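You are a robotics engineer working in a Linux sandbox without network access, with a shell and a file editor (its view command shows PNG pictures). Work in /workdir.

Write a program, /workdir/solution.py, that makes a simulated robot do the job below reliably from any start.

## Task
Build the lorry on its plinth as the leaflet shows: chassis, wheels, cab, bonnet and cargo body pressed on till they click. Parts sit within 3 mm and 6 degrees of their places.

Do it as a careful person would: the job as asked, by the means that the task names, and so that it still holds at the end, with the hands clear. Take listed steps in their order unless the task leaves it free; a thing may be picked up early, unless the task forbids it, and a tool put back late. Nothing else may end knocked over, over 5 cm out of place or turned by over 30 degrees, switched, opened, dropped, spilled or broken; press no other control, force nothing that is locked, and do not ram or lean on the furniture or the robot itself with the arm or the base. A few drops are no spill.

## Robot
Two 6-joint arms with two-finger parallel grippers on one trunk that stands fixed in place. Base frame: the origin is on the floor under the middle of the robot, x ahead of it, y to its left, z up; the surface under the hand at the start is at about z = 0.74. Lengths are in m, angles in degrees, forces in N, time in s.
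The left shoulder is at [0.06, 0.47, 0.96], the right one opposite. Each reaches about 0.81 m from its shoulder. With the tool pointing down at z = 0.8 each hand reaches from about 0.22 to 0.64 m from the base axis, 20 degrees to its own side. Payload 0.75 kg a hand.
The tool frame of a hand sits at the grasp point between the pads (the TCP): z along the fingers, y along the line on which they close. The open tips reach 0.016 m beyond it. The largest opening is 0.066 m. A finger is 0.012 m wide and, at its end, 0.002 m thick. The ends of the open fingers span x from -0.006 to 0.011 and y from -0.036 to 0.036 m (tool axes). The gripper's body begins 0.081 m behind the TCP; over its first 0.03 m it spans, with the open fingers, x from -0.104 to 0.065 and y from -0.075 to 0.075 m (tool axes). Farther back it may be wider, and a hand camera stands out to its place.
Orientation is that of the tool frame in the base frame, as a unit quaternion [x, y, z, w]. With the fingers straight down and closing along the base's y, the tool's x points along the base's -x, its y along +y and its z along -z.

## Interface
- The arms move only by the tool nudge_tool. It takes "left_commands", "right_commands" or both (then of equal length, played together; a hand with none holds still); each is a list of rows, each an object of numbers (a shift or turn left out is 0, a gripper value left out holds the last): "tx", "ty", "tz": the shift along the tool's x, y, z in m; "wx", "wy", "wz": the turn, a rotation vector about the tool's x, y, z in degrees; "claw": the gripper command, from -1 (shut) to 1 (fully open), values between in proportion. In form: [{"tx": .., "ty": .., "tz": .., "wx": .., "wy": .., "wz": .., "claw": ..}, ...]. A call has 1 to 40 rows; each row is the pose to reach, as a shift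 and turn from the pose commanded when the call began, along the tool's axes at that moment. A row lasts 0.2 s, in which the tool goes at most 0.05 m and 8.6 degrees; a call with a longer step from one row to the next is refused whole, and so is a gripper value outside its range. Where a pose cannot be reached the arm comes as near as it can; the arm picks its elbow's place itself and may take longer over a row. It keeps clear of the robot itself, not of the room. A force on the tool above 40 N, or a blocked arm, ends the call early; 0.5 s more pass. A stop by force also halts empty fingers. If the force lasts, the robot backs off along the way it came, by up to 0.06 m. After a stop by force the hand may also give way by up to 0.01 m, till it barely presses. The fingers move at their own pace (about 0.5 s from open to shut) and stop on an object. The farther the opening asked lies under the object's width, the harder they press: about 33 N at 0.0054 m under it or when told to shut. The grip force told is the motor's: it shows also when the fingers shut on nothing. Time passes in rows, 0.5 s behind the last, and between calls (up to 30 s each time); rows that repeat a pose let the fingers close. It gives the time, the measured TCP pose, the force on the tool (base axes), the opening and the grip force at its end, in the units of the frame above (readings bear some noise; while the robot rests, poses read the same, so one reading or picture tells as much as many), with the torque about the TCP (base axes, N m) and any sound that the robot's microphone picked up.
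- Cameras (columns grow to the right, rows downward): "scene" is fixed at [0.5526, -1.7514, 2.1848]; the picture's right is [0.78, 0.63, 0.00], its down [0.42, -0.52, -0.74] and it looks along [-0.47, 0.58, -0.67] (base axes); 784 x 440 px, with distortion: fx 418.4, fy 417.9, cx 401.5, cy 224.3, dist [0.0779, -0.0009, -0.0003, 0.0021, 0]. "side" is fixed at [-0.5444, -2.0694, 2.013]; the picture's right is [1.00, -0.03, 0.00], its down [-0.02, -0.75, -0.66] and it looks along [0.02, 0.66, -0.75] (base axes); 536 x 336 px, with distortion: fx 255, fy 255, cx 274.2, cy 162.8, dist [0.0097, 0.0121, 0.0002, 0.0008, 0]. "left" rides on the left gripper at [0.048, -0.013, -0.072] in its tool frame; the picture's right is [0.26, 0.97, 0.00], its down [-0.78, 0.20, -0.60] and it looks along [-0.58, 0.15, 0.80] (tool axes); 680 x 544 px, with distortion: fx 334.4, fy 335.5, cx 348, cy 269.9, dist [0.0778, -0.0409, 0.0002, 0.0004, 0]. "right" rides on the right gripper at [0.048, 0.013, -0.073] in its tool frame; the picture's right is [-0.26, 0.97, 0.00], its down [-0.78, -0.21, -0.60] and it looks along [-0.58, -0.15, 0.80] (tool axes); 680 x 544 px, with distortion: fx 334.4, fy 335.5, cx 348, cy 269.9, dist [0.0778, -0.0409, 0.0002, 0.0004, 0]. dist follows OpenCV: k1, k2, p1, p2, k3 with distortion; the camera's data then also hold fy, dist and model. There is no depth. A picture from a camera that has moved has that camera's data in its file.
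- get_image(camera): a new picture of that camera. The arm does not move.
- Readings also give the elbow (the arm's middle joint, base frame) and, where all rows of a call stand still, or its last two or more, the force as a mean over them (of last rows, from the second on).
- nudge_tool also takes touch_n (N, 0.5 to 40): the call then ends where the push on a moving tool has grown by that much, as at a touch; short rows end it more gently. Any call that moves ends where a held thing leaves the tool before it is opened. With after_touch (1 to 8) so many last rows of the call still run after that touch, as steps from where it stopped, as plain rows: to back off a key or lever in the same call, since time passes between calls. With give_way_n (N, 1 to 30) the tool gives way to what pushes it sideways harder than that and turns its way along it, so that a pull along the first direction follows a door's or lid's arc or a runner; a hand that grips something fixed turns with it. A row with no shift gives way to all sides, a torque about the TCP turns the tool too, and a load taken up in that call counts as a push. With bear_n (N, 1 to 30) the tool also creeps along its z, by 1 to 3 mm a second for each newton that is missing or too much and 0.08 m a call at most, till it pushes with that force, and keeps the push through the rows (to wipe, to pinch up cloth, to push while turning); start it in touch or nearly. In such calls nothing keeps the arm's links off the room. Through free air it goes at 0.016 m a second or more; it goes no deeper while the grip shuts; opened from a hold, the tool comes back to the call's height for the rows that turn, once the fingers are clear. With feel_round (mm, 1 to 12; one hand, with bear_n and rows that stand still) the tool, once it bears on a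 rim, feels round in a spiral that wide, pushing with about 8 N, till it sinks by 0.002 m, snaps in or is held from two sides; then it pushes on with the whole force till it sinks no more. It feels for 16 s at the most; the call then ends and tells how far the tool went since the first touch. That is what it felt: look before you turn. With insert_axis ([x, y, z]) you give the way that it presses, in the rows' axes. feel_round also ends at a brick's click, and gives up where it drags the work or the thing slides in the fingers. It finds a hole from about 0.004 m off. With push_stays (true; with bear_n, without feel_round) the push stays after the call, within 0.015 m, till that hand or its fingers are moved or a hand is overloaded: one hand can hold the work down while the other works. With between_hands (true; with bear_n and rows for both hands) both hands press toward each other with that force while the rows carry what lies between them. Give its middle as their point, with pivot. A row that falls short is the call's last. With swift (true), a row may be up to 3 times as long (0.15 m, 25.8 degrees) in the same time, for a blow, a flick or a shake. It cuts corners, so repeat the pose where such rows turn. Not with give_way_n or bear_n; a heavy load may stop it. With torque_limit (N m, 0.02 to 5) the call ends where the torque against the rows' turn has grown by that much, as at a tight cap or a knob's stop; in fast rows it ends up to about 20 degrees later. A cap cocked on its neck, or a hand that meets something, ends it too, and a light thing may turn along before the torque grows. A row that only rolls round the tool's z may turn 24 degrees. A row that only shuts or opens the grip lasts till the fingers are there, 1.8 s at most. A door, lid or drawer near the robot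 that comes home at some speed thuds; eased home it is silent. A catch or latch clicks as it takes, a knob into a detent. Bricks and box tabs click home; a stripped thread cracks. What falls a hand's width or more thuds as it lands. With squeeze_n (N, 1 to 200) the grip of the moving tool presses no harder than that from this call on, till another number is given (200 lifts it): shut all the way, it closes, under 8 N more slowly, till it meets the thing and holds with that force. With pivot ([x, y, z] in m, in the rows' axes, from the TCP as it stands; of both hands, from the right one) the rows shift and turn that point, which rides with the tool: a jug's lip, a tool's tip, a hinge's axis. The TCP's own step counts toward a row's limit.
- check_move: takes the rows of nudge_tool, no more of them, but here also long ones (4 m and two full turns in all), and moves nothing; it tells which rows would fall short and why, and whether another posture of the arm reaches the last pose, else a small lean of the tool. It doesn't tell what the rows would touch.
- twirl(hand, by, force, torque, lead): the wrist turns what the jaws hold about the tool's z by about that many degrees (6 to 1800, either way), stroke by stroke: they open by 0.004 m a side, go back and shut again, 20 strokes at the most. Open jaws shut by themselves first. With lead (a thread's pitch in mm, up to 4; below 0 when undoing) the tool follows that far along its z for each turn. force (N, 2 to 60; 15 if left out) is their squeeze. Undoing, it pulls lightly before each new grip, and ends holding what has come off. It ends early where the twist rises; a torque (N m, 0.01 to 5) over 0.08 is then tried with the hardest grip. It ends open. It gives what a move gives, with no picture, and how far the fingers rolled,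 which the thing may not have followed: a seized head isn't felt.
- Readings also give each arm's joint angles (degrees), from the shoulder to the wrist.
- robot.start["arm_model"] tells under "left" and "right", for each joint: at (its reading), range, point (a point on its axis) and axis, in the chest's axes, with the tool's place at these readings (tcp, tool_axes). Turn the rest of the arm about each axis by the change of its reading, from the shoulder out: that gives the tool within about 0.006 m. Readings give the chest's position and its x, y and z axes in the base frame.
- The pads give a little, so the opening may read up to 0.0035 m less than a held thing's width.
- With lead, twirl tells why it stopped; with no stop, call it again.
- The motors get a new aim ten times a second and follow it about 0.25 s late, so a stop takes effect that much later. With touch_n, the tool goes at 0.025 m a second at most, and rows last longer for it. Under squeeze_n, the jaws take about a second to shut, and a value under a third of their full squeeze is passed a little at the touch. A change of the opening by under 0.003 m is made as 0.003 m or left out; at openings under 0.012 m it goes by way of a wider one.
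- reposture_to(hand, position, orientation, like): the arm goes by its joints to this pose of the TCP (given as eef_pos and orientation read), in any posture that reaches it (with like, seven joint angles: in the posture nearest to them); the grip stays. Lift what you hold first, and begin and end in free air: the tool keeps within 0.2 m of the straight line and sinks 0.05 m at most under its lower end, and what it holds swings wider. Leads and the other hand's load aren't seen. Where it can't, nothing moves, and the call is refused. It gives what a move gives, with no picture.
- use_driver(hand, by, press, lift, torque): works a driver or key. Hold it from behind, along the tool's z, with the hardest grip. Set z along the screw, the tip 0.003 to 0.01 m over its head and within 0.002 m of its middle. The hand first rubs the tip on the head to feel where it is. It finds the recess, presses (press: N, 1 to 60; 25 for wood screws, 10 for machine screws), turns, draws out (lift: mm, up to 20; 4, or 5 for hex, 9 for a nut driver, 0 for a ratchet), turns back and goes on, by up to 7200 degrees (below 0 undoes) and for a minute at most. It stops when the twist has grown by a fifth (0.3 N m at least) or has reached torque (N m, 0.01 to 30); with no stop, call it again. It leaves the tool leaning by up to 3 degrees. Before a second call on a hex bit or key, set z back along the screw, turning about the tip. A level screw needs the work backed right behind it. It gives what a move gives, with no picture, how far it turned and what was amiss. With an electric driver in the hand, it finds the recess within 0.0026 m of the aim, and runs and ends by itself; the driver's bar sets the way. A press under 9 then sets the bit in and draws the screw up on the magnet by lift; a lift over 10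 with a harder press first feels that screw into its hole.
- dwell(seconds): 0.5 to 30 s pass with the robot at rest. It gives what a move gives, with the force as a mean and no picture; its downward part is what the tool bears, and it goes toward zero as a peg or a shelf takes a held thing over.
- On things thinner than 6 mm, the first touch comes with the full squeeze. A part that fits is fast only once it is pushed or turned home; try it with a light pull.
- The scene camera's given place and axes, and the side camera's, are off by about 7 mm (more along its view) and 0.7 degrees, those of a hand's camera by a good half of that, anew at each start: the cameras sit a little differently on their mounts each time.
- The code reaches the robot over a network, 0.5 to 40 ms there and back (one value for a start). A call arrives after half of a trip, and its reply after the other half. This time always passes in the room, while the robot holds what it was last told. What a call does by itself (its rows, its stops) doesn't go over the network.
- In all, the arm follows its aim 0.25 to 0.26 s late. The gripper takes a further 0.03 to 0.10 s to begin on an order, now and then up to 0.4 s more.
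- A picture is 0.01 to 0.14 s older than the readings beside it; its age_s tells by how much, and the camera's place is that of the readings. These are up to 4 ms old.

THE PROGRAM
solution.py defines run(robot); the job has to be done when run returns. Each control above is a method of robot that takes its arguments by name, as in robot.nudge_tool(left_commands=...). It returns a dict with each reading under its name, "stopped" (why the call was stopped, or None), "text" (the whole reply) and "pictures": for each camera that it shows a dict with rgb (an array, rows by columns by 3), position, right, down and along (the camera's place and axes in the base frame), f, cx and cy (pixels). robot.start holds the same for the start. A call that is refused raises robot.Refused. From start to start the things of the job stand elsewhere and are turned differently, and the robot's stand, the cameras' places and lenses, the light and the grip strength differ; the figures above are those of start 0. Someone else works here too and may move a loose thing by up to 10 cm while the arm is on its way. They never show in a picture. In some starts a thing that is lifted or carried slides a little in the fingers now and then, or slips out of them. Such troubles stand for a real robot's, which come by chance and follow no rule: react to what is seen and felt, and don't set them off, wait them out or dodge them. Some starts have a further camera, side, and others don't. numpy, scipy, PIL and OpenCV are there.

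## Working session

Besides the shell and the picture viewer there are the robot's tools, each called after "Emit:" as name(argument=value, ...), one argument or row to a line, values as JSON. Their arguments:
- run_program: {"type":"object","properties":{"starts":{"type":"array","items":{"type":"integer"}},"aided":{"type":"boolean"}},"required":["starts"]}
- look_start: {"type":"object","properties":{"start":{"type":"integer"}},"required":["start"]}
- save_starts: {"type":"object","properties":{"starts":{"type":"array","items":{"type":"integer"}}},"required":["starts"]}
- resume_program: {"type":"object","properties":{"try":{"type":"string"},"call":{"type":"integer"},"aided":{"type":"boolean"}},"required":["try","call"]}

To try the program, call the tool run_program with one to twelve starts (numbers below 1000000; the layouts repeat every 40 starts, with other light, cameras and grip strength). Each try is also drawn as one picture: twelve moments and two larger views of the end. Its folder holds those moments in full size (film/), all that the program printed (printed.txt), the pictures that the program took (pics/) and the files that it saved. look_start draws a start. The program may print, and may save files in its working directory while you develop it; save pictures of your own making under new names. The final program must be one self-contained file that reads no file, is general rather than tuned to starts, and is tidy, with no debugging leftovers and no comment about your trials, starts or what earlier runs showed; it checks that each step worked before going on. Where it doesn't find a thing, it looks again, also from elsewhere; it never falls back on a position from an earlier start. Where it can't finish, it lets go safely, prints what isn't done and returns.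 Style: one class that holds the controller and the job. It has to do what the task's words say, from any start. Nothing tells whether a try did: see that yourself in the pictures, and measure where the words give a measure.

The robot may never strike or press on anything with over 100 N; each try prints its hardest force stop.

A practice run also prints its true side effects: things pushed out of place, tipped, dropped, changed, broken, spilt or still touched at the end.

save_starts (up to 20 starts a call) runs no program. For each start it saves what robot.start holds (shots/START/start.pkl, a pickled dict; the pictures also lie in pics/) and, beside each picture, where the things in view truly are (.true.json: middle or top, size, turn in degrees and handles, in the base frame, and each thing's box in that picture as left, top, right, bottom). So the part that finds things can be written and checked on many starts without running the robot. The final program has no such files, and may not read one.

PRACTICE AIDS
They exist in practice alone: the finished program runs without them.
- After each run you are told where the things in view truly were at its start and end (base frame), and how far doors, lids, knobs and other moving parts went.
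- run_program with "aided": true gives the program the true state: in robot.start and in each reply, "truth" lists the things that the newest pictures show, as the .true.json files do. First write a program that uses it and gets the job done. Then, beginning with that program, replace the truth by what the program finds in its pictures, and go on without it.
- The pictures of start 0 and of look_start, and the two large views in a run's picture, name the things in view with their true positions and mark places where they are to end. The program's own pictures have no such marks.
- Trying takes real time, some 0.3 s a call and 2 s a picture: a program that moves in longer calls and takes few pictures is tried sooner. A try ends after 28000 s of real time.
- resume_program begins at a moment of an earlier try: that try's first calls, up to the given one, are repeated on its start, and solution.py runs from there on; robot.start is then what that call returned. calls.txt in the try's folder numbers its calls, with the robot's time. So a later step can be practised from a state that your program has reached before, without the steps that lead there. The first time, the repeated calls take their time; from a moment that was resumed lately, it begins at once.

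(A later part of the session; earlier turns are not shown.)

```bash
cd /workdir && cat src/a_geo.py src/d_arm.py
```

```text
from types import SimpleNamespace as Record

import cv2
import numpy as np
from scipy.linalg import block_diag
from scipy.spatial import ConvexHull, cKDTree
from scipy.spatial.transform import Rotation

X, Y, Z = np.eye(3)
QUARTER_TURNS = Rotation.create_group('O').as_matrix()
DIRECTIONS = np.array([[np.sqrt(1 - h * h) * np.cos(2.4 * k), np.sqrt(1 - h * h) * np.sin(2.4 * k), h]
                       for k, h in enumerate(np.linspace(-0.99, 0.99, 100))])


# ---------------------------------------------------------------- poses (4 x 4, metres)

def unit(v):
    return v / np.maximum(np.linalg.norm(v, axis=-1, keepdims=True), 1e-12)


def turn(axis, degrees):
    return cv2.Rodrigues(unit(np.asarray(axis, float)) * np.radians(degrees))[0]


def pose(position=(0, 0, 0), rotation=np.eye(3)):
    T = np.tile(np.eye(4), np.broadcast_shapes(np.shape(position)[:-1], np.shape(rotation)[:-2]) + (1, 1))
    T[..., :3, :3], T[..., :3, 3] = rotation, position
    return T


def inverse(T):
    return pose(-T[:3, :3].T @ T[:3, 3], T[:3, :3].T)


def apply(T, points):
    return np.asarray(points) @ T[:3, :3].T + T[:3, 3]


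def step(v):
    """The pose of a shift and a rotation vector."""
    return pose(v[:3], cv2.Rodrigues(np.array(v[3:6], float))[0])


def gap(A, B):
    """The shift and rotation vector that lead from A to B, in A's axes."""
    T = inverse(A) @ B
    return np.r_[T[:3, 3], Rotation.from_matrix(T[:3, :3]).as_rotvec()]


def adjoint(T):
    """Carries a small motion given in T's own axes into the axes that T is given in."""
    R, p = T[:3, :3], T[:3, 3]
    return np.block([[R, np.cross(p, R.T).T], [np.zeros((3, 3)), R]])


# ---------------------------------------------------------------- shapes: unions of convex solids (millimetres)

def ring(axis, outline, level):
    return np.insert(np.asarray(outline, float), 'xyz'.index(axis), level, axis=1)


def prism(axis, outline, low, high, paint):
    return ring(axis, outline, low), ring(axis, outline, high), paint


def box(x, y, z, paint):
    return prism('z', [(x[0], y[0]), (x[1], y[0]), (x[1], y[1]), (x[0], y[1])], z[0], z[1], paint)


def rod(axis, at, radius, low, high, paint, tip=None):
    """A cylinder or, with a tip radius, a cone."""
    angles = np.arange(20) * np.pi / 10
    circle = np.c_[np.cos(angles), np.sin(angles)] * 1.006
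    return ring(axis, at + circle * radius, low), ring(axis, at + circle * (tip or radius), high), paint


def mirrored(solids, axis='y'):
    flip = 1 - 2 * np.eye(3)['xyz'.index(axis)]
    return solids + [(a * flip, b * flip, paint) for a, b, paint in solids]


def shape(solids, spacing=0.001):
    """Face planes for ray casting and points along all edges."""
    planes, corners, rows = [], [], []
    for index, (a, b, _) in enumerate(solids):
        a, b, n = a / 1000, b / 1000, len(a)
        a2, b2 = np.roll(a, -1, 0), np.roll(b, -1, 0)
        normals = unit(np.vstack([np.cross(b2 - a, b - a2), np.cross(a, a2).sum(0), np.cross(b, b2).sum(0)]))
        corners.append(np.vstack([a, b]))
        middles = np.vstack([(a + a2 + b + b2) / 4, a.mean(0), b.mean(0)])
        normals *= np.sign(((middles - corners[-1].mean(0)) * normals).sum(1))[:, None]
        planes.append(np.c_[normals, (normals * middles).sum(1)][np.arange(22) % (n + 2)])
        for i in range(n):
            for p, q, other in ((a[i], a2[i], n), (b[i], b2[i], n + 1), (a[i], b[i], (i - 1) % n)):
                length = np.linalg.norm(q - p)
                count = max(1, round(length / spacing))
                along = (np.arange(count)[:, None] + 0.5) / count
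                facts = np.r_[unit(q - p), normals[i], normals[other], index, length / count]
                rows.append(np.c_[p + along * (q - p), np.tile(facts, (count, 1))])
    rows, every = np.vstack(rows), np.vstack(corners)
    return Record(planes=np.array(planes), corners=corners, paints=np.array([PAINTS.index(s[2]) for s in solids]),
                  lows=np.array([c.min(0) for c in corners]), highs=np.array([c.max(0) for c in corners]),
                  low=every.min(0), high=every.max(0), size=np.linalg.norm(np.ptp(every, axis=0)),
                  points=rows[:, :3], tangents=rows[:, 3:6],
                  faces=rows[:, 6:12].reshape(-1, 2, 3), solid=rows[:, 12].astype(int), lengths=rows[:, 13],
                  lottery=np.arange(len(rows)) * 0.6180339887 % 1)


def centre(form):
    return (form.low + form.high) / 2


def cast(items, origin, rays):
    """First hit of each ray among (shape, pose) items: distance, item, paint and normal."""
    n = len(rays)
    hit = Record(t=np.full(n, 9.0), item=np.full(n, -1), paint=np.full(n, -1), normal=np.zeros((n, 3)))
    for index, (form, T) in enumerate(items):
        o, d = (origin - T[:3, 3]) @ T[:3, :3], rays @ T[:3, :3]
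        slope = 1 / np.where(np.abs(d) < 1e-9, 1e-9, d)
        t0, t1 = (form.low - o) * slope, (form.high - o) * slope
        enter = np.minimum(t0, t1).max(1)
        some = np.flatnonzero((np.maximum(t0, t1).min(1) > np.maximum(enter, 0)) & (enter < hit.t))
        if not len(some):
            continue
        enter, leave = 0, 9
        for k in range(3):
            t0, t1 = (np.outer(slope[some, k], side[:, k] - o[k]) for side in (form.lows, form.highs))
            enter, leave = np.maximum(enter, np.minimum(t0, t1)), np.minimum(leave, np.maximum(t0, t1))
        ray, solid = np.nonzero(leave > enter)
        ray, pairs = some[ray], np.arange(len(ray))
        rate = (form.planes[solid, :, :3] @ d[ray, :, None])[..., 0]
        reach = (form.planes[..., 3] - form.planes[..., :3] @ o)[solid] / np.where(rate == 0, 1e-12, rate)
        entries = np.where(rate < 0, reach, -9)
        face = entries.argmax(1)
        t = entries[pairs, face]
        good = np.flatnonzero((t > 0) & (t < np.where(rate < 0, 9, reach).min(1)) & (t < hit.t[ray]))
        good = good[np.argsort(-t[good])]
        ray, solid = ray[good], solid[good]
        hit.t[ray], hit.item[ray], hit.paint[ray] = t[good], index, form.paints[solid]
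        hit.normal[ray] = form.planes[solid, face[good], :3] @ T[:3, :3].T
    return hit


def aspects(form, count=150):
    """For each of the DIRECTIONS: points that show on a shape from there, their paints and the area that shows."""
    spread = np.outer(np.arange(1, 1200), [0.7548776662, 0.5698402910]) % 1
    corners, seen = np.vstack(form.corners), []
    for direction in DIRECTIONS:
        across = np.linalg.svd((corners - centre(form)) @ (np.eye(3) - np.outer(direction, direction)), full_matrices=False)[2][:2]
        flat, eye = (corners - centre(form)) @ across.T, centre(form) + 2 * direction
        rays = unit((flat.min(0) + spread * np.ptp(flat, axis=0)) @ across - 2 * direction)
        hit = cast([(form, np.eye(4))], eye, rays)
        some = np.resize(np.flatnonzero(hit.item == 0), count)
        seen.append((eye + rays[some] * hit.t[some, None], hit.paint[some], (hit.item == 0).mean() * np.ptp(flat, axis=0).prod()))
    points, paints, areas = map(np.array, zip(*seen))
    return Record(points=np.float32(points - centre(form)), paints=paints, areas=areas)


def rests(form, is_round):
    """The turns in which a shape lies on one of its large sides, each with the height of its middle."""
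    hull, sides = ConvexHull(np.vstack(form.corners)), [[-Z, 0.0]]
    a, b, c = hull.points[hull.simplices.T]
    areas = np.linalg.norm(np.cross(b - a, c - a), axis=1)
    for k in np.argsort(-areas):
        normal = hull.equations[k, :3]
        same = [side for side in sides if (abs(side[0][2] - normal[2]) < 0.3 if is_round else side[0] @ normal > 0.93)]
        if same:
            same[0][1] += areas[k]
        else:
            sides.append([normal, areas[k]])
    turns = [Rotation.align_vectors([-Z], [normal])[0].as_matrix() for normal, area in sides
             if area > 0.2 * max(side[1] for side in sides) or normal[2] == -1]
    return [(R, -((hull.points - centre(form)) @ R[2]).min()) for R in turns]


# ---------------------------------------------------------------- the arm (side 1 is the left one; degrees)

TABLE = 0.74
UPPER_ARM, FOREARM, HAND, CRANK = 0.30594, 0.3, 0.1997, 11.31
JOINT_LOW, JOINT_HIGH = np.array([-100, -95, 22, -140, 9, -170]), np.array([120, 68, 165, 140, 122, 170])
JOINT_ZERO = np.array([0, 0.09, -0.11, 0, 0.04, -0.06])
FULL_OPENING = 0.066
PINCH_POINT = np.array([0.0036, 0, 0.012])
TIP_CORNERS = np.array([[x, y, 0.0157] for x in (-0.0014, 0.0086) for y in (-0.002, 0.002)])
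# How far each joint gives under load, in degrees per N m.
COMPLIANCE = np.array([0.39, 0.145, 0.18, 0.8, 0.32, 4.5])


def about(axis, degrees):
    """Turns about a unit axis by any array of angles."""
    K, angles = np.cross(np.eye(3), axis), np.radians(degrees)[..., None, None]
    return np.eye(3) + np.sin(angles) * K + (1 - np.cos(angles)) * (K @ K)


def forward(side, q):
    """The tool pose for one or many sets of joint angles, with each joint's axis and a point on it."""
    q = np.asarray(q, float)
    waist = about(Z, -side * q[..., 0])
    fore = waist @ about(Y, q[..., 1] + q[..., 2])
    rolled = fore @ about(Z, -side * q[..., 3])
    tool = np.tile(np.eye(4), q.shape[:-1] + (1, 1))
    tool[..., :3, :3] = rolled @ about(Y, q[..., 4]) @ about(Z, -side * q[..., 5])
    shoulder = np.zeros(q.shape[:-1] + (3,)) + [0.06, 0.47 * side, 0.96]
    elbow = shoulder + (waist @ about(Y, q[..., 1] + CRANK))[..., 2] * UPPER_ARM
    wrist = elbow + fore[..., 2] * FOREARM
    tool[..., :3, 3] = wrist + tool[..., :3, 2] * HAND
    axes = [-side * waist[..., 2], waist[..., 1], waist[..., 1], -side * fore[..., 2], rolled[..., 1], -side * tool[..., :3, 2]]
    return Record(tool=tool, axes=np.stack(axes, -2), points=np.stack([shoulder, shoulder, elbow, wrist, wrist, wrist], -2))


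def joints_for(side, T):
    """Joint angles for one or many tool poses; out of reach, the elbow comes out straight."""
    wrist = T[..., :3, 3] - T[..., :3, 2] * HAND - [0.06, 0.47 * side, 0.96]
    cosine = ((wrist ** 2).sum(-1) - UPPER_ARM ** 2 - FOREARM ** 2) / (2 * UPPER_ARM * FOREARM)
    bend = np.arccos(np.clip(cosine, -1, 1))
    waist = np.degrees(np.arctan2(wrist[..., 1], wrist[..., 0]))
    lift = np.degrees(np.arctan2(np.hypot(wrist[..., 0], wrist[..., 1]), wrist[..., 2])
                      - np.arctan2(FOREARM * np.sin(bend), UPPER_ARM + FOREARM * np.cos(bend)))
    M = np.swapaxes(about(Z, waist) @ about(Y, lift + np.degrees(bend)), -1, -2) @ T[..., :3, :3]
    roll, pitch, spin = np.degrees([np.arctan2(M[..., 1, 2], M[..., 0, 2]), np.arccos(np.clip(M[..., 2, 2], -1, 1)),
                                    np.arctan2(M[..., 2, 1], -M[..., 2, 0])])
    return np.stack([-side * waist, lift - CRANK, np.degrees(bend) + CRANK, -side * roll, pitch, -side * spin], -1)


def point_rates(side, q, point):
    """How far a point in the tool's axes moves, and how far the tool turns, for a degree of each joint."""
    chain = forward(side, q)
    return np.radians(np.c_[np.cross(chain.axes, apply(chain.tool, point) - chain.points), chain.axes].T)


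def fused(side, T, angles):
    """The joint angles that best fit a rounded tool pose and rounded joint readings."""
    q = joints_for(side, T)
    rates = point_rates(side, q, np.zeros(3)) * np.repeat([1000, 50], 3)[:, None]
    return q + np.linalg.solve(rates.T @ rates + np.eye(6), np.clip(angles - q, -0.3, 0.3))


def joint_room(q):
    return np.minimum(q - JOINT_LOW, JOINT_HIGH - q).min(-1)


def gravity_load(side, q):
    """The weight of the arm as a torque on each joint, per unit of the tool's reach."""
    chain = forward(side, q)
    masses = np.stack([chain.points[..., 2, :], chain.points[..., 3, :], chain.tool[..., :3, 3]], -2)
    carried = np.array([[0, 0, 0], [1.5, 1.2, 0.6], [0, 1.2, 0.6], [0, 0, 3], [0, 0, 3], [0, 0, 0]])
    levers = carried @ masses - carried.sum(1)[:, None] * chain.points
    return (np.cross(levers, -Z) * chain.axes).sum(-1)


def give(side, q, force, point):
    """How far the joints give when a point in the tool's axes pushes with a force."""
    chain = forward(side, q)
    levers = (chain.tool @ np.r_[point, 1])[..., None, :3] - chain.points
    return (np.cross(levers, force) * chain.axes).sum(-1) * COMPLIANCE


def downward_turns():
    """Tool orientations of all spins that lean by up to 50 degrees from straight down."""
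    leans = [turn(Z, heading) @ turn(Y, 180 - lean) for lean in range(0, 51, 10) for heading in range(0, 360, 20 if lean else 360)]
    return (np.array(leans)[:, None] @ about(Z, np.arange(0, 360, 22.5))).reshape(-1, 3, 3)


def opening_for(width, play):
    return float(np.clip(width + 2 * play, 0.013, FULL_OPENING))


def camera_mount(side):
    u, _, v = np.linalg.svd(np.array([[0.257 * side, 0.9665, 0], [-0.775, 0.206 * side, -0.597], [-0.577, 0.153 * side, 0.802]]).T)
    return pose((0.0477, -0.0125 * side, -0.0725), u @ v)


def finger_solids():
    """One finger, with y counted outward from its tip's inner face."""
    cuts = [((-1.4, 8.6), (-0.1, 1.9), 15.7), ((-19.1, 17.9), (5, 23.3), -32), ((-26, 24.5), (6.5, 26), -41),
            ((-27, 27.5), (7, 26.5), -48), ((-24, 23), (7.5, 26.5), -55), ((-24, 23), (7.5, 26.5), -78)]
    rings = [box(x, y, (z, z), 'finger')[0] for x, y, z in cuts]
    return [(a, b, 'finger') for a, b in zip(rings, rings[1:])]


def hand_solids():
    """Rail, motor, housing, camera and wrist."""
    return [box((-27, 25), span(78), (-101, -77), 'finger'), box((-40, 20), span(22), (-135, -101), 'finger'),
            box((-112, -40), span(23), (-138, -95), 'finger'), box((36, 68), span(26), (-93, -77), 'finger'),
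            box((50, 68), span(26), (-77, -62), 'finger'), box(span(38), span(38), (-215, -135), 'finger')]


def skin(solids, spacing):
    """Points all over the faces of four-sided solids, in metres."""
    points = []
    for a, b, _ in solids:
        sizes = [max(np.linalg.norm(r[j] - r[0]) for r in (a, b)) for j in (1, 3)] + [np.linalg.norm(b[0] - a[0])]
        grid = np.stack(np.meshgrid(*[np.linspace(0, 1, int(size / spacing) + 2) for size in sizes]), -1).reshape(-1, 3)
        u, v, w = grid[(grid % 1 == 0).any(1)].T[..., None]
        low, high = (r[0] + u * (r[1] - r[0]) + v * (r[3] - r[0]) for r in (a, b))
        points.append(low + w * (high - low))
    points = np.vstack(points) / 1000
    return points[cKDTree(points).indices]


def clearance(items, poses, points, radii, limit):
    """For balls that take each of many poses, the least gap to the (shape, pose) items, up to limit."""
    least, count = np.full(len(poses), limit), -(-len(points) // 40)
    picks = np.resize(np.arange(len(points)), (count, min(40, len(points))))
    points, radii = points[picks], np.broadcast_to(radii, len(points))[picks]
    middles = (points.min(1) + points.max(1)) / 2
    reaches = (np.linalg.norm(points - middles[:, None], axis=2) + radii).max(1)[:, None] + limit
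    for form, T in items:
        relative = inverse(T) @ poses
        local = middles @ np.swapaxes(relative[:, :3, :3], 1, 2) + relative[:, None, :3, 3]
        k, group = np.nonzero(((local + reaches > form.low) & (local - reaches < form.high)).all(2) & (least[:, None] > -0.01))
        if not len(k):
            continue
        local = (points[group] @ np.swapaxes(relative[k, :3, :3], 1, 2) + relative[k, None, :3, 3]).reshape(-1, 3)
        k, radius = np.repeat(k, picks.shape[1]), radii[group].ravel()
        near = ((local > form.low - limit - radii.max()) & (local < form.high + limit + radii.max())).all(1)
        k, radius, local = k[near], radius[near], local[near]
        for planes, low, high in zip(form.planes, form.lows, form.highs) if len(k) else ():
            near = ((local > low - limit - radius.max()) & (local < high + limit + radius.max())).all(1)
            np.minimum.at(least, k[near], (local[near] @ planes[:, :3].T - planes[:, 3]).max(1) - radius[near])
    return least
```

```bash
cd /workdir && cat src/e_state.py
```

```text
# ---------------------------------------------------------------- the controller and the job

CALIBRATION = np.radians(np.r_[[1.5, 1, 1, 2.5, 2, 2.5], [0.01, 0.5, 0.5, 0.3, 0.3, 0.01], [0.17] * 3, [0.4] * 3])
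VIEW_NOISE = np.array([0.0003] * 3 + [0.001] * 3)
WIDE_FIT = ((20, (10, 6, 4)), (9, (3, 2)), (4, (1.4, 1)))
WIDEST_FIT = ((32, (18, 12, 8)),) + WIDE_FIT
FINE_FIT = ((10, (5, 3, 2)), (4, (1.4, 1)))
# Views of the left mat, mirrored for the right one: offset, direction, distance and the wrist's spin.
MAT_VIEWS = [((0, 0, 0), (0.4, 0, -1), 0.44, 0), ((0, 0, 0), (0.3, -0.4, -1), 0.38, 100), ((0, 0.02, 0), (0.35, 0.2, -1), 0.38, -100),
             ((0.07, 0.05, 0), (0.35, 0, -1), 0.29, 0), ((-0.07, 0.04, 0), (-0.1, 0, -1), 0.29, 0),
             ((0, -0.23, 0), (0.35, -0.55, -1), 0.38, 40)]
LARGE = 0.09
HOVER, LIFT, PICK_PLAY, DROP_PLAY = 0.045, 0.03, 0.005, 0.0
REGRASP_COST, AWKWARD = 7, 5
# Views of one spot: direction, mirrored for the right arm, and the wrist's spin.
SPOT_VIEWS = [((0.35, 0, -1), 0), ((0.2, -0.6, -1), 100), ((-0.1, 0.45, -1), -100)]
CLICK_FORCES, BRACE_FORCES, SQUEEZE = (8, 14, 19, 24, 28, 32, 32), (8, 16, 22, 25), 17
PARK = np.array([0, -22, 118, 0, 80, 0.0])


class Setback(Exception):
    """A step did not go as planned."""


class LorryBuilder:
    """Finds the parts with the hand cameras, and fits them one by one in the leaflet's order."""

    def __init__(self, robot):
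        self.robot = robot
        self.forms = {kind: shape(solids) for kind, solids in kit_solids().items()}
        self.forms.update(blade=shape(finger_solids()[:1]), knuckle=shape(finger_solids()[1:], 0.1),
                          hand=shape(hand_solids() + mirrored(finger_solids()), 9),
                          forearm=shape([box(span(45), span(45), (0, 300), 'finger')], 9))
        for name, side in (('left', 1), ('right', -1)):
            self.forms.update({name + ' mat': shape(mat_solids(side)), name + ' stands': shape(mat_solids(side)[1:], 9)})
        self.table = shape([box((-205, 450), span(800), (-30, 0), 'wood')], 9), pose((0.34, 0, TABLE))
        self.platform = shape([box((-400, 180), span(600), (600, 840), 'finger')], 9), np.eye(4)
        self.leaflet = shape([prism('y', [(215, 0), (400, 0), (400, 275), (350, 275)], -800, 800, 'cream')], 9), pose((0.34, 0, TABLE))
        self.finger_skin = np.vstack([skin(finger_solids()[:1], 3.5), skin(finger_solids()[1:], 10)])
        self.hand_skin = skin(hand_solids(), 14)
        self.hand_corners = (points := self.hand_balls(0.01)[0])[ConvexHull(points).vertices]
        for kind in PINCHES:
            form = self.forms[kind]
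            form.aspects, form.rests, form.grasps = aspects(form), rests(form, kind in ROUND), self.grasps(kind)
        self.covariance = np.diag(np.tile(CALIBRATION, 2) ** 2)
        self.pokes = downward_turns()
        self.bodies, self.mats, self.parts, self.plinth, self.clicked = [], [], [], None, False
        self.arms = self.left, self.right = [
            Record(name=name, side=side, slot=slot, calibration=np.zeros(18), mount=camera_mount(side), command=None,
                   lag=np.array([[-0.15, -1.5, -0.45, -0.1, -0.3, -0.2], [0.15, -0.05, 0.4, 0.1, 0.2, 0.2]]),
                   claw=1.0, held=None, grip=0.0, adrift=True)
            for name, side, slot in (('left', 1, 0), ('right', -1, 18))]
        self.read(robot.start)

    # ------------------------------------------------------------ what is known: arms, cameras and bodies

    def read(self, reply):
        self.reply = reply
        for arm in self.arms:
            arm.reading = pose(reply[arm.name + '_eef_pos'], Rotation.from_quat(reply[arm.name + '_orientation']).as_matrix())
            arm.q = fused(arm.side, arm.reading, np.delete(reply[arm.name + '_joint angles'], 2) - JOINT_ZERO)
            arm.width, arm.force = reply[arm.name + '_gripper_width'], np.array(reply[arm.name + '_force'])

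    def other(self, arm):
        return self.right if arm is self.left else self.left

    def misreading(self, arm, q):
        return np.degrees(arm.calibration[:6] + arm.calibration[6:12] * gravity_load(arm.side, q))

    def tool(self, arm, q=None):
        """Where the tool truly is at a reading."""
        q = arm.q if q is None else q
        return forward(arm.side, q + self.misreading(arm, q)).tool

    def joints(self, arm, T):
        """The reading at which the tool truly is at T."""
        q = joints_for(arm.side, T)
        return q - self.misreading(arm, q)

    def add_body(self, kind):
        body = Record(kind=kind, form=self.forms[kind], slot=len(self.covariance), parent=None, T=np.eye(4),
                      found=False, hidden=False, sure=False, fitted=False, clicked=False, score=0.0, seen=0, shunned=0.0, home=None)
        self.covariance = block_diag(self.covariance, np.eye(6))
        self.bodies.append(body)
        return body

    def doubt(self, body, millimetres, degrees):
        """Restarts a body's uncertainty, in its parent's axes."""
        k = slice(body.slot, body.slot + 6)
        self.covariance[k], self.covariance[:, k] = 0, 0
        self.covariance[k, k] = np.diag(np.r_[np.ones(3) * millimetres / 1000, np.radians(np.ones(3) * degrees)] ** 2)

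    def shake(self, body, millimetres, degrees):
        """Adds to a body's uncertainty."""
        k = np.arange(6) + body.slot
        self.covariance[k, k] += np.r_[np.ones(3) * millimetres / 1000, np.radians(np.ones(3) * degrees)] ** 2

    def where(self, body):
        if body.parent is None:
            return body.T
        return (self.plinth.T if body.parent is self.plinth else self.tool(body.parent)) @ body.T

    def middle(self, body):
        return apply(self.where(body), centre(body.form))

    def attach(self, body, parent):
        """Lets a body ride on an arm, on the plinth or on nothing from now on."""
        T = self.where(body)
        body.parent, body.T = parent, np.eye(4)
        body.T = inverse(self.where(body)) @ T
        for arm in self.arms:
            arm.held = body if arm is parent else None if arm.held is body else arm.held

    def items(self, but=()):
        return [(b.form, self.where(b)) for b in self.bodies if b.found and not any(b is other for other in but)]

    def correct(self, change):
        for arm in self.arms:
            arm.calibration += change[arm.slot:arm.slot + 18]
        for body in self.bodies:
            pivot = pose(apply(body.T, centre(body.form)))
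            body.T = pivot @ step(change[body.slot:body.slot + 6]) @ inverse(pivot) @ body.T

    # ------------------------------------------------------------ looking

    def look(self, arm):
        picture = self.robot.get_image(camera=arm.name)['pictures'][arm.name]
        u, _, v = np.linalg.svd(np.array([picture[axis] for axis in ('right', 'down', 'along')], float).T)
        view = develop(picture)
        view.arm, view.opening, view.error, view.other = arm, arm.width, np.zeros(6), self.tool(self.other(arm))
        view.q = joints_for(arm.side, pose(picture['position'], u @ v) @ inverse(arm.mount))
        view.cast[1:] = np.median(view.tones[-100:-40, np.r_[10:60, -60:-10]], (0, 1))[1:] - TONES[PAINTS.index('finger'), 1:]
        return view

    def camera(self, view):
        return self.tool(view.arm, view.q) @ step(view.error) @ view.arm.mount @ step(view.arm.calibration[12:])

    def scene(self, view, column=0, size=0):
        """All that a view shows, in the camera's axes, and (with size) how it moves there as the state changes."""
        arm, to_camera = view.arm, inverse(self.camera(view))
        tool = inverse(arm.mount @ step(arm.calibration[12:]))
        items, owners = [(self.table[0], to_camera @ self.table[1])], [None]
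        for flip in (1, -1):
            finger = tool @ pose(Y * flip * view.opening / 2, np.diag([1, flip, 1]))
            items += [(self.forms['blade'], finger), (self.forms['knuckle'], finger)]
            owners += [arm, None]
        items, owners = items + [(self.forms['hand'], to_camera @ view.other)], owners + [None]
        for body in self.bodies:
            if body.found and not body.hidden:
                items.append((body.form, tool @ body.T if body.parent is arm else to_camera @ self.where(body)))
                owners.append(body)
        if not size:
            return items, owners
        on_hand = np.zeros((6, size))
        on_hand[:, arm.slot + 12:arm.slot + 18] = -np.eye(6)
        in_room = on_hand - adjoint(to_camera) @ self.arm_rates(arm, view.q, size)
        in_room[:, column:column + 6] = -adjoint(tool)
        rates = []
        for owner, (_, T) in zip(owners, items):
            rates.append(on_hand if owner is arm or owner is None or owner.parent is arm else in_room)
            while owner is not None and owner is not arm:
                own = np.zeros((6, size))
                if hasattr(owner, 'form'):
                    T = T @ inverse(owner.T)
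                    own[:, owner.slot:owner.slot + 6] = adjoint(T @ pose(apply(owner.T, centre(owner.form))))
                else:
                    own = adjoint(to_camera) @ self.arm_rates(owner, owner.q, size)
                rates[-1], owner = rates[-1] + own, getattr(owner, 'parent', None)
        return items, owners, rates

    def arm_rates(self, arm, q, size):
        chain, rates = forward(arm.side, q + self.misreading(arm, q)), np.zeros((6, size))
        twists = np.c_[np.cross(chain.points, chain.axes), chain.axes].T
        rates[:, arm.slot:arm.slot + 12] = np.c_[twists, twists * gravity_load(arm.side, q)]
        return rates

    def balance(self, view):
        """Takes the picture's exposure and colour cast from the surfaces that should show in it."""
        uv = pixel_grid((0, 0), view.size, 16)
        paint = cast(self.scene(view)[0], np.zeros(3), sight(view, uv)).paint
        known = np.isin(paint, [PAINTS.index(name) for name in ('mat', 'slate', 'olive', 'tan')]) & usable(view, uv)
        if known.sum() > 30:
            view.cast = np.median(sample(view.tones, uv[known]) - TONES[paint[known]], 0)

    def edge_terms(self, views, reach, only):
        """For each view and thing in it: its edge points' candidates, and how they move with the state."""
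        terms, first = [], len(self.covariance)
        for k, view in enumerate(views):
            items, owners, rates = self.scene(view, first + 6 * k, first + 6 * len(views))
            chosen = [i for i, owner in enumerate(owners) if owner is not None and (only is None or owner is only)]
            edges = outline(view, items, chosen, 3.0)
            if len(edges.uv):
                offsets, merits = edge_candidates(view, edges, reach)
                motion = edge_rates(view, edges)
                terms += [Record(owner=owners[i], offsets=offsets[m], merits=merits[m], motion=motion[m], rates=rates[i], heed=1.0)
                          for i, m in ((i, edges.item == i) for i in chosen) if m.any()]
        return terms

    def adjust(self, views, schedule=FINE_FIT, only=None):
        """Fits the arms' calibration and all poses, or only one body's pose, to the edges in the views."""
        first = len(self.covariance)
        prior = block_diag(self.covariance, np.diag(np.tile(VIEW_NOISE, len(views)) ** 2))
        moved = np.concatenate([np.zeros(first)] + [view.error for view in views])
        free = np.arange(len(prior)) if only is None else only.slot + np.arange(6)
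        information = np.linalg.inv(prior[np.ix_(free, free)])
        for reach, blurs in schedule:
            for view in views if only is None else ():
                self.balance(view)
            terms, change = self.edge_terms(views, reach, only), np.zeros(len(prior))
            for blur in np.repeat(blurs, 3):
                matrix, pull = information.copy(), -information @ moved[free]
                for term in terms:
                    aim, term.trust = assign(term.offsets, term.merits, term.motion @ (term.rates @ change), blur)
                    weights = term.trust * np.clip(term.trust.mean() * 6 - 1.2, 0.02, 1) / blur ** 2 / (1 + len(aim) / 80)
                    rates, weighted = term.rates[:, free], term.motion.T * weights
                    matrix += rates.T @ (weighted @ term.motion @ rates)
                    pull += rates.T @ (weighted @ aim)
                change[free] = np.linalg.solve(matrix, pull)
            self.correct(change)
            moved += change
            for view, error in zip(views, moved[first:].reshape(-1, 6)):
                view.error = error.copy()
        if only is None:
            self.covariance = np.linalg.inv(matrix)[:first, :first]
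        for body in self.bodies if only is None else [only]:
            trust = np.concatenate([np.zeros(0)] + [term.trust for term in terms if term.owner is body])
            body.seen, body.score = len(trust), trust.sum() / (len(trust) + 1)

    def observe(self, arm, schedule=FINE_FIT):
        for k in range(arm.slot, arm.slot + 6):
            self.covariance[k, k] += np.radians(0.025) ** 2
        view = self.look(arm)
        self.adjust([view], schedule)
        return view
```

```bash
cd /workdir && cat src/g_move.py src/h_plan.py
```

```text
    # ------------------------------------------------------------ moving

    def play(self, tracks, **options):
        """Sends (arm, commanded poses) tracks in step; tells whether they ran to their end."""
        length = max(len(poses) for _, poses in tracks)
        for begin in range(0, length, 40):
            rows, ends = {}, []
            for arm, poses in tracks:
                poses = [poses[min(k, len(poses) - 1)] for k in range(begin, min(begin + 40, length))]
                shifts = [gap(arm.command, T) * ([1] * 3 + [180 / np.pi] * 3) for T in poses]
                rows[arm.name + '_commands'] = [
                    dict(zip(('tx', 'ty', 'tz', 'wx', 'wy', 'wz'), map(float, v)), claw=arm.claw) for v in shifts]
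                ends.append(poses[-1])
            self.read(self.robot.nudge_tool(**rows, **options))
            text, stopped = self.reply['text'], self.reply['stopped']
            self.clicked |= 'snap' in text or 'click' in text
            for (arm, _), end in zip(tracks, ends):
                arm.command = arm.reading if stopped else end
                arm.adrift |= bool(stopped or 'bear_n' in options) or 'out of reach' in text
            if stopped:
                return False
        return True

    def drive(self, tracks):
        """Plays tracks that have to run to their end."""
        if not self.play([(arm, self.bridged(arm.command, poses)) for arm, poses in tracks]):
            raise Setback(self.reply['stopped'])

    def lead(self, arm, q, drift):
        """How far the command has to lead soft joints that drift up (1), down (-1) or not at all."""
        sag = np.array([[[0, 0.85, 0.2, 0.2, 0.2, 0]], [[0, 0.3, 0.2, 0.2, 0.2, 0]]]) * gravity_load(arm.side, q)
        falling, rising = arm.lag[:, None] - sag
        return (rising + falling) / 2 + drift * (rising - falling) / 2

    def track(self, arm, waypoints, pace, force=np.zeros(3)):
        """Commanded poses that take the readings through the waypoints, and the joints' drift at the end."""
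        path = [arm.q]
        for q in waypoints:
            tools = forward(arm.side, np.linspace(path[-1], q, 9)).tool
            strides = np.linalg.norm(np.reshape([gap(A, B) for A, B in zip(tools, tools[1:])], (-1, 2, 3)), axis=2)
            path += list(np.linspace(path[-1], q, int(8 * (strides / [0.032, 0.11]).max() / pace) + 2)[1:])
        drifts = [np.zeros(6)]
        for change in np.diff(path, axis=0):
            drifts.append(np.clip(drifts[-1] + change / 0.1, -1, 1))
        path, drifts = np.array(path[1:] + path[-1:] * 2), np.array(drifts[1:] + drifts[-1:] + drifts[:1])
        commands = path + self.lead(arm, path, drifts) + give(arm.side, path, force, TIP_CORNERS.mean(0))
        return forward(arm.side, commands).tool, drifts[-2]

    @staticmethod
    def bridged(start, poses):
        """The poses, with others in between wherever a row would be too long."""
        rows = [start]
        for T in poses:
            last, v = rows[-1], gap(rows[-1], T)
            count = int(max(np.linalg.norm(v[:3]) / 0.048, np.linalg.norm(v[3:]) / 0.145)) + 1
            rows += [last @ step(v * k / count) for k in range(1, count + 1)]
        return rows[1:]

    def follow(self, arm, waypoints, pace=1.0, learn=True):
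        poses, drift = self.track(arm, waypoints, pace)
        self.drive([(arm, poses)])
        if learn:
            arm.lag += 0.3 * np.clip(waypoints[-1] - arm.q, -0.4, 0.4) * np.array([drift == -1, drift == 1])

    def line(self, arm, T):
        """Waypoints of the straight way to T, as far as the arm reaches."""
        start = self.tool(arm)
        v = gap(start, T)
        count = int(np.linalg.norm(v[:3]) / 0.012) + 1
        q = self.joints(arm, np.array([start @ step(v * k / count) for k in range(1, count + 1)]))
        return list(q[np.cumprod(joint_room(q) > -4) > 0]) or [arm.q]

    def settle(self, arm, T, within=0.0007):
        """Goes straight to a pose nearby, and corrects until the readings agree."""
        for _ in range(4):
            error = gap(self.tool(arm), T)
            if np.linalg.norm(error[:3]) < within and np.linalg.norm(error[3:]) < within * 12:
                return
            self.follow(arm, self.line(arm, T), 0.4)

    def open_to(self, arm, width):
        arm.claw = float(np.clip(2 * width / FULL_OPENING - 1, -1, 1))
        self.drive([(arm, [arm.command] * 2)])

    def park(self, arm):
        """Takes an arm out of the way; there, an absolute move makes its commanded pose known again."""
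        if arm.command is not None and np.abs(arm.q - PARK).max() > 4:
            self.travel(arm, PARK)
        if arm.adrift:
            arm.command, arm.adrift = forward(arm.side, PARK).tool, False
            self.read(self.robot.reposture_to(
                hand=arm.name, position=arm.command[:3, 3].tolist(), like=np.insert(PARK, 2, 0).tolist(),
                orientation=Rotation.from_matrix(arm.command[:3, :3]).as_quat().tolist()))

    def exert(self, arm, T, force, point):
        """Pushes with a point of the tool, so that the tool keeps the pose T for all that its joints give."""
        q = self.joints(arm, T)[None]
        bend = give(arm.side, q, force, point)
        command = forward(arm.side, q + bend + self.lead(arm, q, np.clip(bend / 0.2, -1, 1))).tool[0]
        self.drive([(arm, [arm.command @ step(gap(arm.command, command) / 2), command, command])])

    def push(self, arm, way, point, forces):
        """Pushes straight along a way, harder and harder, till it clicks or gives way."""
        start, extra, self.clicked = self.tool(arm), np.zeros(3), False
        for force in forces:
            shift = self.tool(arm)[:3, 3] - start[:3, 3]
            if self.clicked or np.linalg.norm(shift) > 0.008:
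                return
            self.exert(arm, pose(way * (shift @ way)) @ start, way * force + extra, point)
            extra = np.clip(extra + 0.6 * np.clip(way * force + arm.force, -5, 5), -10, 10)

    def relax(self, arm):
        self.exert(arm, self.tool(arm), np.zeros(3), np.zeros(3))

    # ------------------------------------------------------------ keeping clear

    def limbs(self, arm):
        """An arm's hand and forearm as obstacles."""
        chain = forward(arm.side, arm.q + self.misreading(arm, arm.q))
        along = Rotation.align_vectors([chain.points[3] - chain.points[2]], [Z])[0].as_matrix()
        return [(self.forms['hand'], chain.tool), (self.forms['forearm'], pose(chain.points[2], along))]

    def obstacles(self, but=()):
        return [self.table, self.platform, self.leaflet] + self.items(but)

    def hand_balls(self, width):
        """The hand as balls in the tool's axes; they grow with the distance from the fingertips."""
        finger = self.finger_skin + Y * width / 2
        points = np.vstack([finger, finger * [1, -1, 1], self.hand_skin])
        return points, np.interp(-points[:, 2], [0.0, 0.04, 0.1], [0, 0.002, 0.006])

    def room(self, arm, q, width, items, limit=0.008, load=None):
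        """The least gap between the items and an arm, with the body that it holds, at each of many readings."""
        chain = forward(arm.side, q + self.misreading(arm, q))
        points, radii = self.hand_balls(width)
        if load:
            extra = apply(load.T, load.form.points[load.form.lottery < 0.25])
            points, radii = np.vstack([points, extra]), np.r_[radii, np.zeros(len(extra))]
        forearms = pose(chain.points[:, 2], chain.axes[:, 3, :, None] * -arm.side * Z)
        return np.minimum(clearance(items, chain.tool, points, radii, limit),
                          clearance(items, forearms, np.linspace(0 * Z, FOREARM * Z, 8), 0.04, limit))

    def travel(self, arm, q):
        """Goes to a reading by the lowest route that is clear, lifting the arm from the shoulder as far as needed."""
        items, options = self.obstacles([arm.held]) + self.limbs(self.other(arm)), []
        for height in (0, 0.05, 0.1, 0.16, 0.22):
            top = max(self.tool(arm)[2, 3], self.tool(arm, q)[2, 3]) + height
            route = [arm.q] + [self.raised(arm, end, top) for end in (arm.q, q) if height] + [q]
            path = np.vstack([np.linspace(a, b, int(np.abs(b - a).max() / 1.5) + 2) for a, b in zip(route, route[1:])])
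            gaps = self.room(arm, path, arm.width, items, 0.025, arm.held)
            tips = self.tool(arm, path)[:, :3, 3]
            wanted = np.minimum(*[gaps[k] - 0.002 + 0.15 * np.linalg.norm(tips - tips[k], axis=1) for k in (0, -1)])
            if gaps.min() > min(gaps[0], gaps[-1], 0.002) - 0.001:
                options.append(((gaps - np.minimum(wanted, 0.024)).min(), route))
                if options[-1][0] > 0:
                    break
        if not options:
            raise Setback('no clear way')
        self.follow(arm, max(options, key=lambda option: option[0])[1][1:])

    def raised(self, arm, q, level):
        """A reading with the tool above where it is at q: straight up as far as it reaches, then from the shoulder."""
        T = self.tool(arm, q)
        for share in (1, 0.7, 0.4, 0):
            higher = self.joints(arm, pose(Z * share * (level - T[2, 3])) @ T)
            if joint_room(higher) > -3 and np.abs(higher - q).max() < 50:
                break
        reach = np.hypot(T[0, 3] - 0.06, T[1, 3] - 0.47 * arm.side)
        return higher - np.eye(6)[1] * np.degrees((1 - share) * (level - T[2, 3]) / reach)

    def face(self, arm, target, along, distance, turned=0.0):
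        """Travels so that the camera looks at a point, as nearly along a direction and from a distance as it can."""
        lens, along, tools, costs = arm.mount @ pose(rotation=turn(X, 16)), unit(along), [], []
        leaning = [turn(axis, lean) @ along for axis in (X, Y, X + Y, X - Y) for lean in (-30, -15, 15, 30)]
        for direction in leaning + [along]:
            rolls = Rotation.align_vectors([direction], [Z])[0].as_matrix() @ about(Z, np.arange(0, 360, 15))
            for scale in (1, 0.8, 1.25, 1.6):
                tools += list(pose(target - direction * distance * scale, rolls) @ inverse(lens))
                costs += [(1 - direction @ along) * 2500 + abs(scale - 1) * 300] * len(rolls)
        q = self.joints(arm, np.array(tools))
        costs = costs + 0.7 * np.abs(q[:, 3]) + 0.5 * np.abs(q[:, 5] - turned) + 1e4 * (joint_room(q) < 4)
        items = self.obstacles([arm.held]) + self.limbs(self.other(arm))
        for some in np.array_split(np.argsort(costs)[:(costs < 1e4).sum()], 20):
            clear = some[self.room(arm, q[some], arm.width, items, 0.03, arm.held) > 0.029] if len(some) else some
            if len(clear):
                return self.travel(arm, q[clear[0]])
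        raise Setback('no place to look from')

    def back_off(self, arm):
        """Draws the hand back along its fingers or upward, whichever is clearer."""
        T, items = self.tool(arm), self.obstacles([arm.held])
        ways = [self.line(arm, pose(way * HOVER) @ T) for way in (-T[:3, 2], unit(Z - T[:3, 2]), Z)]
        gaps = [self.room(arm, np.array(way), arm.width, items, 0.002, arm.held).min() + 1e-4 * len(way) for way in ways]
        self.follow(arm, ways[int(np.argmax(gaps))], 0.3, learn=False)

    # ------------------------------------------------------------ choosing grasps

    def grasps(self, kind):
        """All tool poses, in a part's axes, that pinch it and touch it nowhere else."""
        form, rows = self.forms[kind], []
        for point, axis, width, cost in PINCHES[kind]:
            turns = about(axis, np.arange(0, 360, 7.5)) @ np.array([np.cross(axis, -Z), axis, -Z]).T
            turns = np.concatenate([turns, turns @ turn(Z, 180)])
            tools, width = pose(np.array(point) / 1000 - turns @ PINCH_POINT, turns), width / 1000
            for opening, back in ((width + 0.002, 0), (width + 0.009, 0), (width + 0.009, 0.012), (width + 0.009, 0.025)):
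                points, radii = self.hand_balls(min(opening, FULL_OPENING))
                tools = tools[clearance([(form, np.eye(4))], tools, points - Z * back, radii / 2, 0.001) > 0]
            rows += [(T, width, cost) for T in tools]
        tools, widths, costs = map(np.array, zip(*rows))
        spins = np.arange(0, 360, 15 if kind in ROUND else 180 if kind in REVERSIBLE else 360)
        return Record(tools=tools, widths=widths, costs=costs, twins=pose(rotation=about(Z, spins)))

    def awkwardness(self, arm, tools, lift):
        """A cost for each of many grasping poses, from the joints' limits, the tool's slant and the table."""
        costs = np.full(tools.shape[:-2], np.inf)
        wrist = tools[..., :3, 3] - tools[..., :3, 2] * HAND - [0.06, 0.47 * arm.side, 0.96]
        above = (tools[..., 2, 2] < 0.2) & (np.linalg.norm(wrist, axis=-1) < UPPER_ARM + FOREARM)
        above[above] = tools[above][:, 2, 3] + (tools[above][:, 2, :3] @ self.hand_corners.T).min(-1) > TABLE
        tools = tools[above]
        q = joints_for(arm.side, np.stack([tools, pose(lift) @ tools, tools @ pose(-Z * HOVER)])) - np.degrees(arm.calibration[:6])
        margins = np.minimum(q - JOINT_LOW, JOINT_HIGH - q).min(0)
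        strain = (np.exp(-np.maximum(margins, 0) / [8, 8, 18, 15, 10, 10]) * [1, 1, 2, 1, 1.5, 1]).sum(-1)
        costs[above] = np.where(margins.min(-1) > 0, strain + 2 * (1 + tools[:, 2, 2]), np.inf)
        return costs

    def ratings(self, arm, body, T, lift, play):
        """For each grasp of a part posed at T: its cost, and the like-looking turn of the part that it needs."""
        grasps, items = body.form.grasps, self.obstacles([body])
        tools = T @ grasps.twins @ grasps.tools[:, None]
        costs, checked = self.awkwardness(arm, tools, lift), np.zeros(tools.shape[:2], bool)
        rows = np.arange(len(costs))
        for _ in range(6):
            twin = costs.argmin(1)
            due = np.isfinite(costs[rows, twin]) & ~checked[rows, twin]
            for width in set(grasps.widths[due]):
                k = np.flatnonzero(due & (grasps.widths == width))
                at = tools[k, twin[k]]
                way = np.stack([at, pose(lift / 3) @ at] + [at @ pose(-Z * back) for back in (0.015, 0.03, HOVER)], 1)
                gaps = self.room(arm, self.joints(arm, way.reshape(-1, 4, 4)), opening_for(width, play), items, 0.006)
                gaps = gaps.reshape(len(k), -1).min(1)
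                costs[k, twin[k]] += np.where(gaps > 0, 3 * (1 - gaps / 0.006) ** 2, np.inf)
                checked[k, twin[k]] = True
        costs[~checked] = np.inf
        return Record(costs=costs.min(1), twins=grasps.twins[costs.argmin(1)])

    def best_grasp(self, body, starts, ends):
        """The cheapest grasp of either arm, given both arms' ratings at the start and at the end."""
        grasps = body.form.grasps
        totals = np.array([start.costs + end.costs + grasps.costs + body.shunned for start, end in zip(starts, ends)])
        a, k = np.unravel_index(totals.argmin(), totals.shape)
        return Record(cost=totals[a, k], arm=self.arms[a], tool=grasps.tools[k], width=grasps.widths[k],
                      start=starts[a].twins[k], end=ends[a].twins[k], stop=None)

    def both_ratings(self, body, T, lift, play):
        return [self.ratings(arm, body, T, lift, play) for arm in self.arms]

    def free_spots(self, body):
        """A few level places, well within an arm's reach, with room to set a part down."""
        grid, radius = pixel_grid((0.28, -0.56), (0.6, 0.6), 0.02), body.form.size / 2
        levels = np.array([self.ground(grid + way * radius * 0.8) for way in unit(pixel_grid((-1, -1), (2, 2), 1))])
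        points = np.c_[grid, levels[0] + 0.017]
        others = [(other.form, self.where(other)) for other in self.parts if other.found and other is not body]
        stands = [(self.forms[arm.name + ' stands'], mat.T) for arm, mat in zip(self.arms, self.mats)]
        gaps = clearance(others + stands, pose(points), np.zeros((1, 3)), radius, 0.05)
        inside = np.abs(grid[:, 0] - self.table[1][0, 3]) < 0.17 - radius
        good = (np.ptp(levels, axis=0) == 0) & (levels[0] < TABLE + 0.01) & (gaps > 0.004) & inside
        spots = []
        for arm in self.arms:
            worth = np.where(good, gaps - 0.25 * np.abs(np.hypot(grid[:, 0] - 0.06, grid[:, 1] - 0.47 * arm.side) - 0.4), -np.inf)
            worth[grid[:, 1] * arm.side < 0] = -np.inf
            while np.isfinite(worth.max()) and len(spots) < 4 + 4 * (arm is self.right):
                spots.append(points[worth.argmax()] - Z * 0.017)
                worth[np.linalg.norm(grid - spots[-1][:2], axis=1) < 0.06] = -np.inf
        return spots

    def stops(self, body):
        """Poses in which a part can be set down on the table."""
        form, poses = body.form, []
        for R, height in form.rests:
            turns = about(Z, np.arange(0, 360, 360 if body.kind in ROUND and abs(R[2, 2]) > 0.9 else 15)) @ R
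            poses += [T for spot in self.free_spots(body) for T in pose(spot + Z * height, turns) @ pose(-centre(form))]
        if not poses:
            raise Setback('no room on the table')
        return np.array(poses)

    def plan(self, body, starts, ends):
        """The grasp that takes a part to its goal or, where there is none, to a better way of lying on the table."""
        grasps, best = body.form.grasps, self.best_grasp(body, starts, ends)
        if best.cost < REGRASP_COST:
            return best
        stops, tools = self.stops(body), grasps.twins[::1 + 2 * (body.kind in ROUND)] @ grasps.tools[:, None]
        at = [np.array([self.awkwardness(arm, stop @ tools, Z * LIFT).min(1) for stop in stops]) + grasps.costs
              for arm in self.arms]
        first, second = (np.min([(a + rating.costs).min(1) for a, rating in zip(at, both)], 0) for both in (starts, ends))
        detour = 40 - 10 * stops[:, 2, 2]
        totals = first + np.minimum(second, detour)
        for k in np.argsort(totals)[:10]:
            if totals[k] + REGRASP_COST / 2 >= best.cost:
                break
            drops, picks = (self.both_ratings(body, stops[k], Z * LIFT, play) for play in (DROP_PLAY, PICK_PLAY))
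            option = self.best_grasp(body, starts, drops)
            option.cost += min(self.best_grasp(body, picks, ends).cost, detour[k]) + REGRASP_COST / 2
            if option.cost < best.cost:
                best, best.stop = option, stops[k]
        return best

    def fingertip_pose(self, arm, point, normal, carried=(), shift=np.eye(4)):
        """The cost and the pose of the best way to put the shut fingertips to a surface that then moves by a shift."""
        corners = TIP_CORNERS @ np.swapaxes(self.pokes, 1, 2)
        weights = np.exp(((corners @ normal).min(1, keepdims=True) - corners @ normal) / 0.0005)
        tools = pose(point - np.einsum('nk,nki->ni', weights, corners) / weights.sum(1)[:, None], self.pokes)
        costs = np.maximum(*[self.awkwardness(arm, T @ tools, Z * LIFT) for T in (np.eye(4), shift)])
        costs += 1.5 * (1 + tools[:, :3, 2] @ normal)
        order = np.argsort(costs)[:min(np.isfinite(costs).sum(), 300)]
        if not len(order):
            return np.inf, None
        tools, costs = tools[order], costs[order]
        checks = [(pose(normal * 0.004), self.obstacles(), 0.004), (np.eye(4), self.limbs(self.other(arm)), 0.04),
                  (pose(normal * 0.006 + Z * 0.015), self.obstacles(), 0.006),
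                  (pose(normal * 0.006 + Z * LIFT), self.obstacles(), 0.006)]
        if carried:
            checks += [(step(gap(np.eye(4), shift) * share), self.obstacles(carried), 0.003) for share in (0.3, 0.6, 1)]
        for T, items, limit in checks:
            gaps = self.room(arm, self.joints(arm, T @ tools), 0.0, items, limit)
            costs += np.where(gaps > 0.3 * limit, 3 * (1 - gaps / limit) ** 2, np.inf)
        return costs.min(), tools[costs.argmin()]
```

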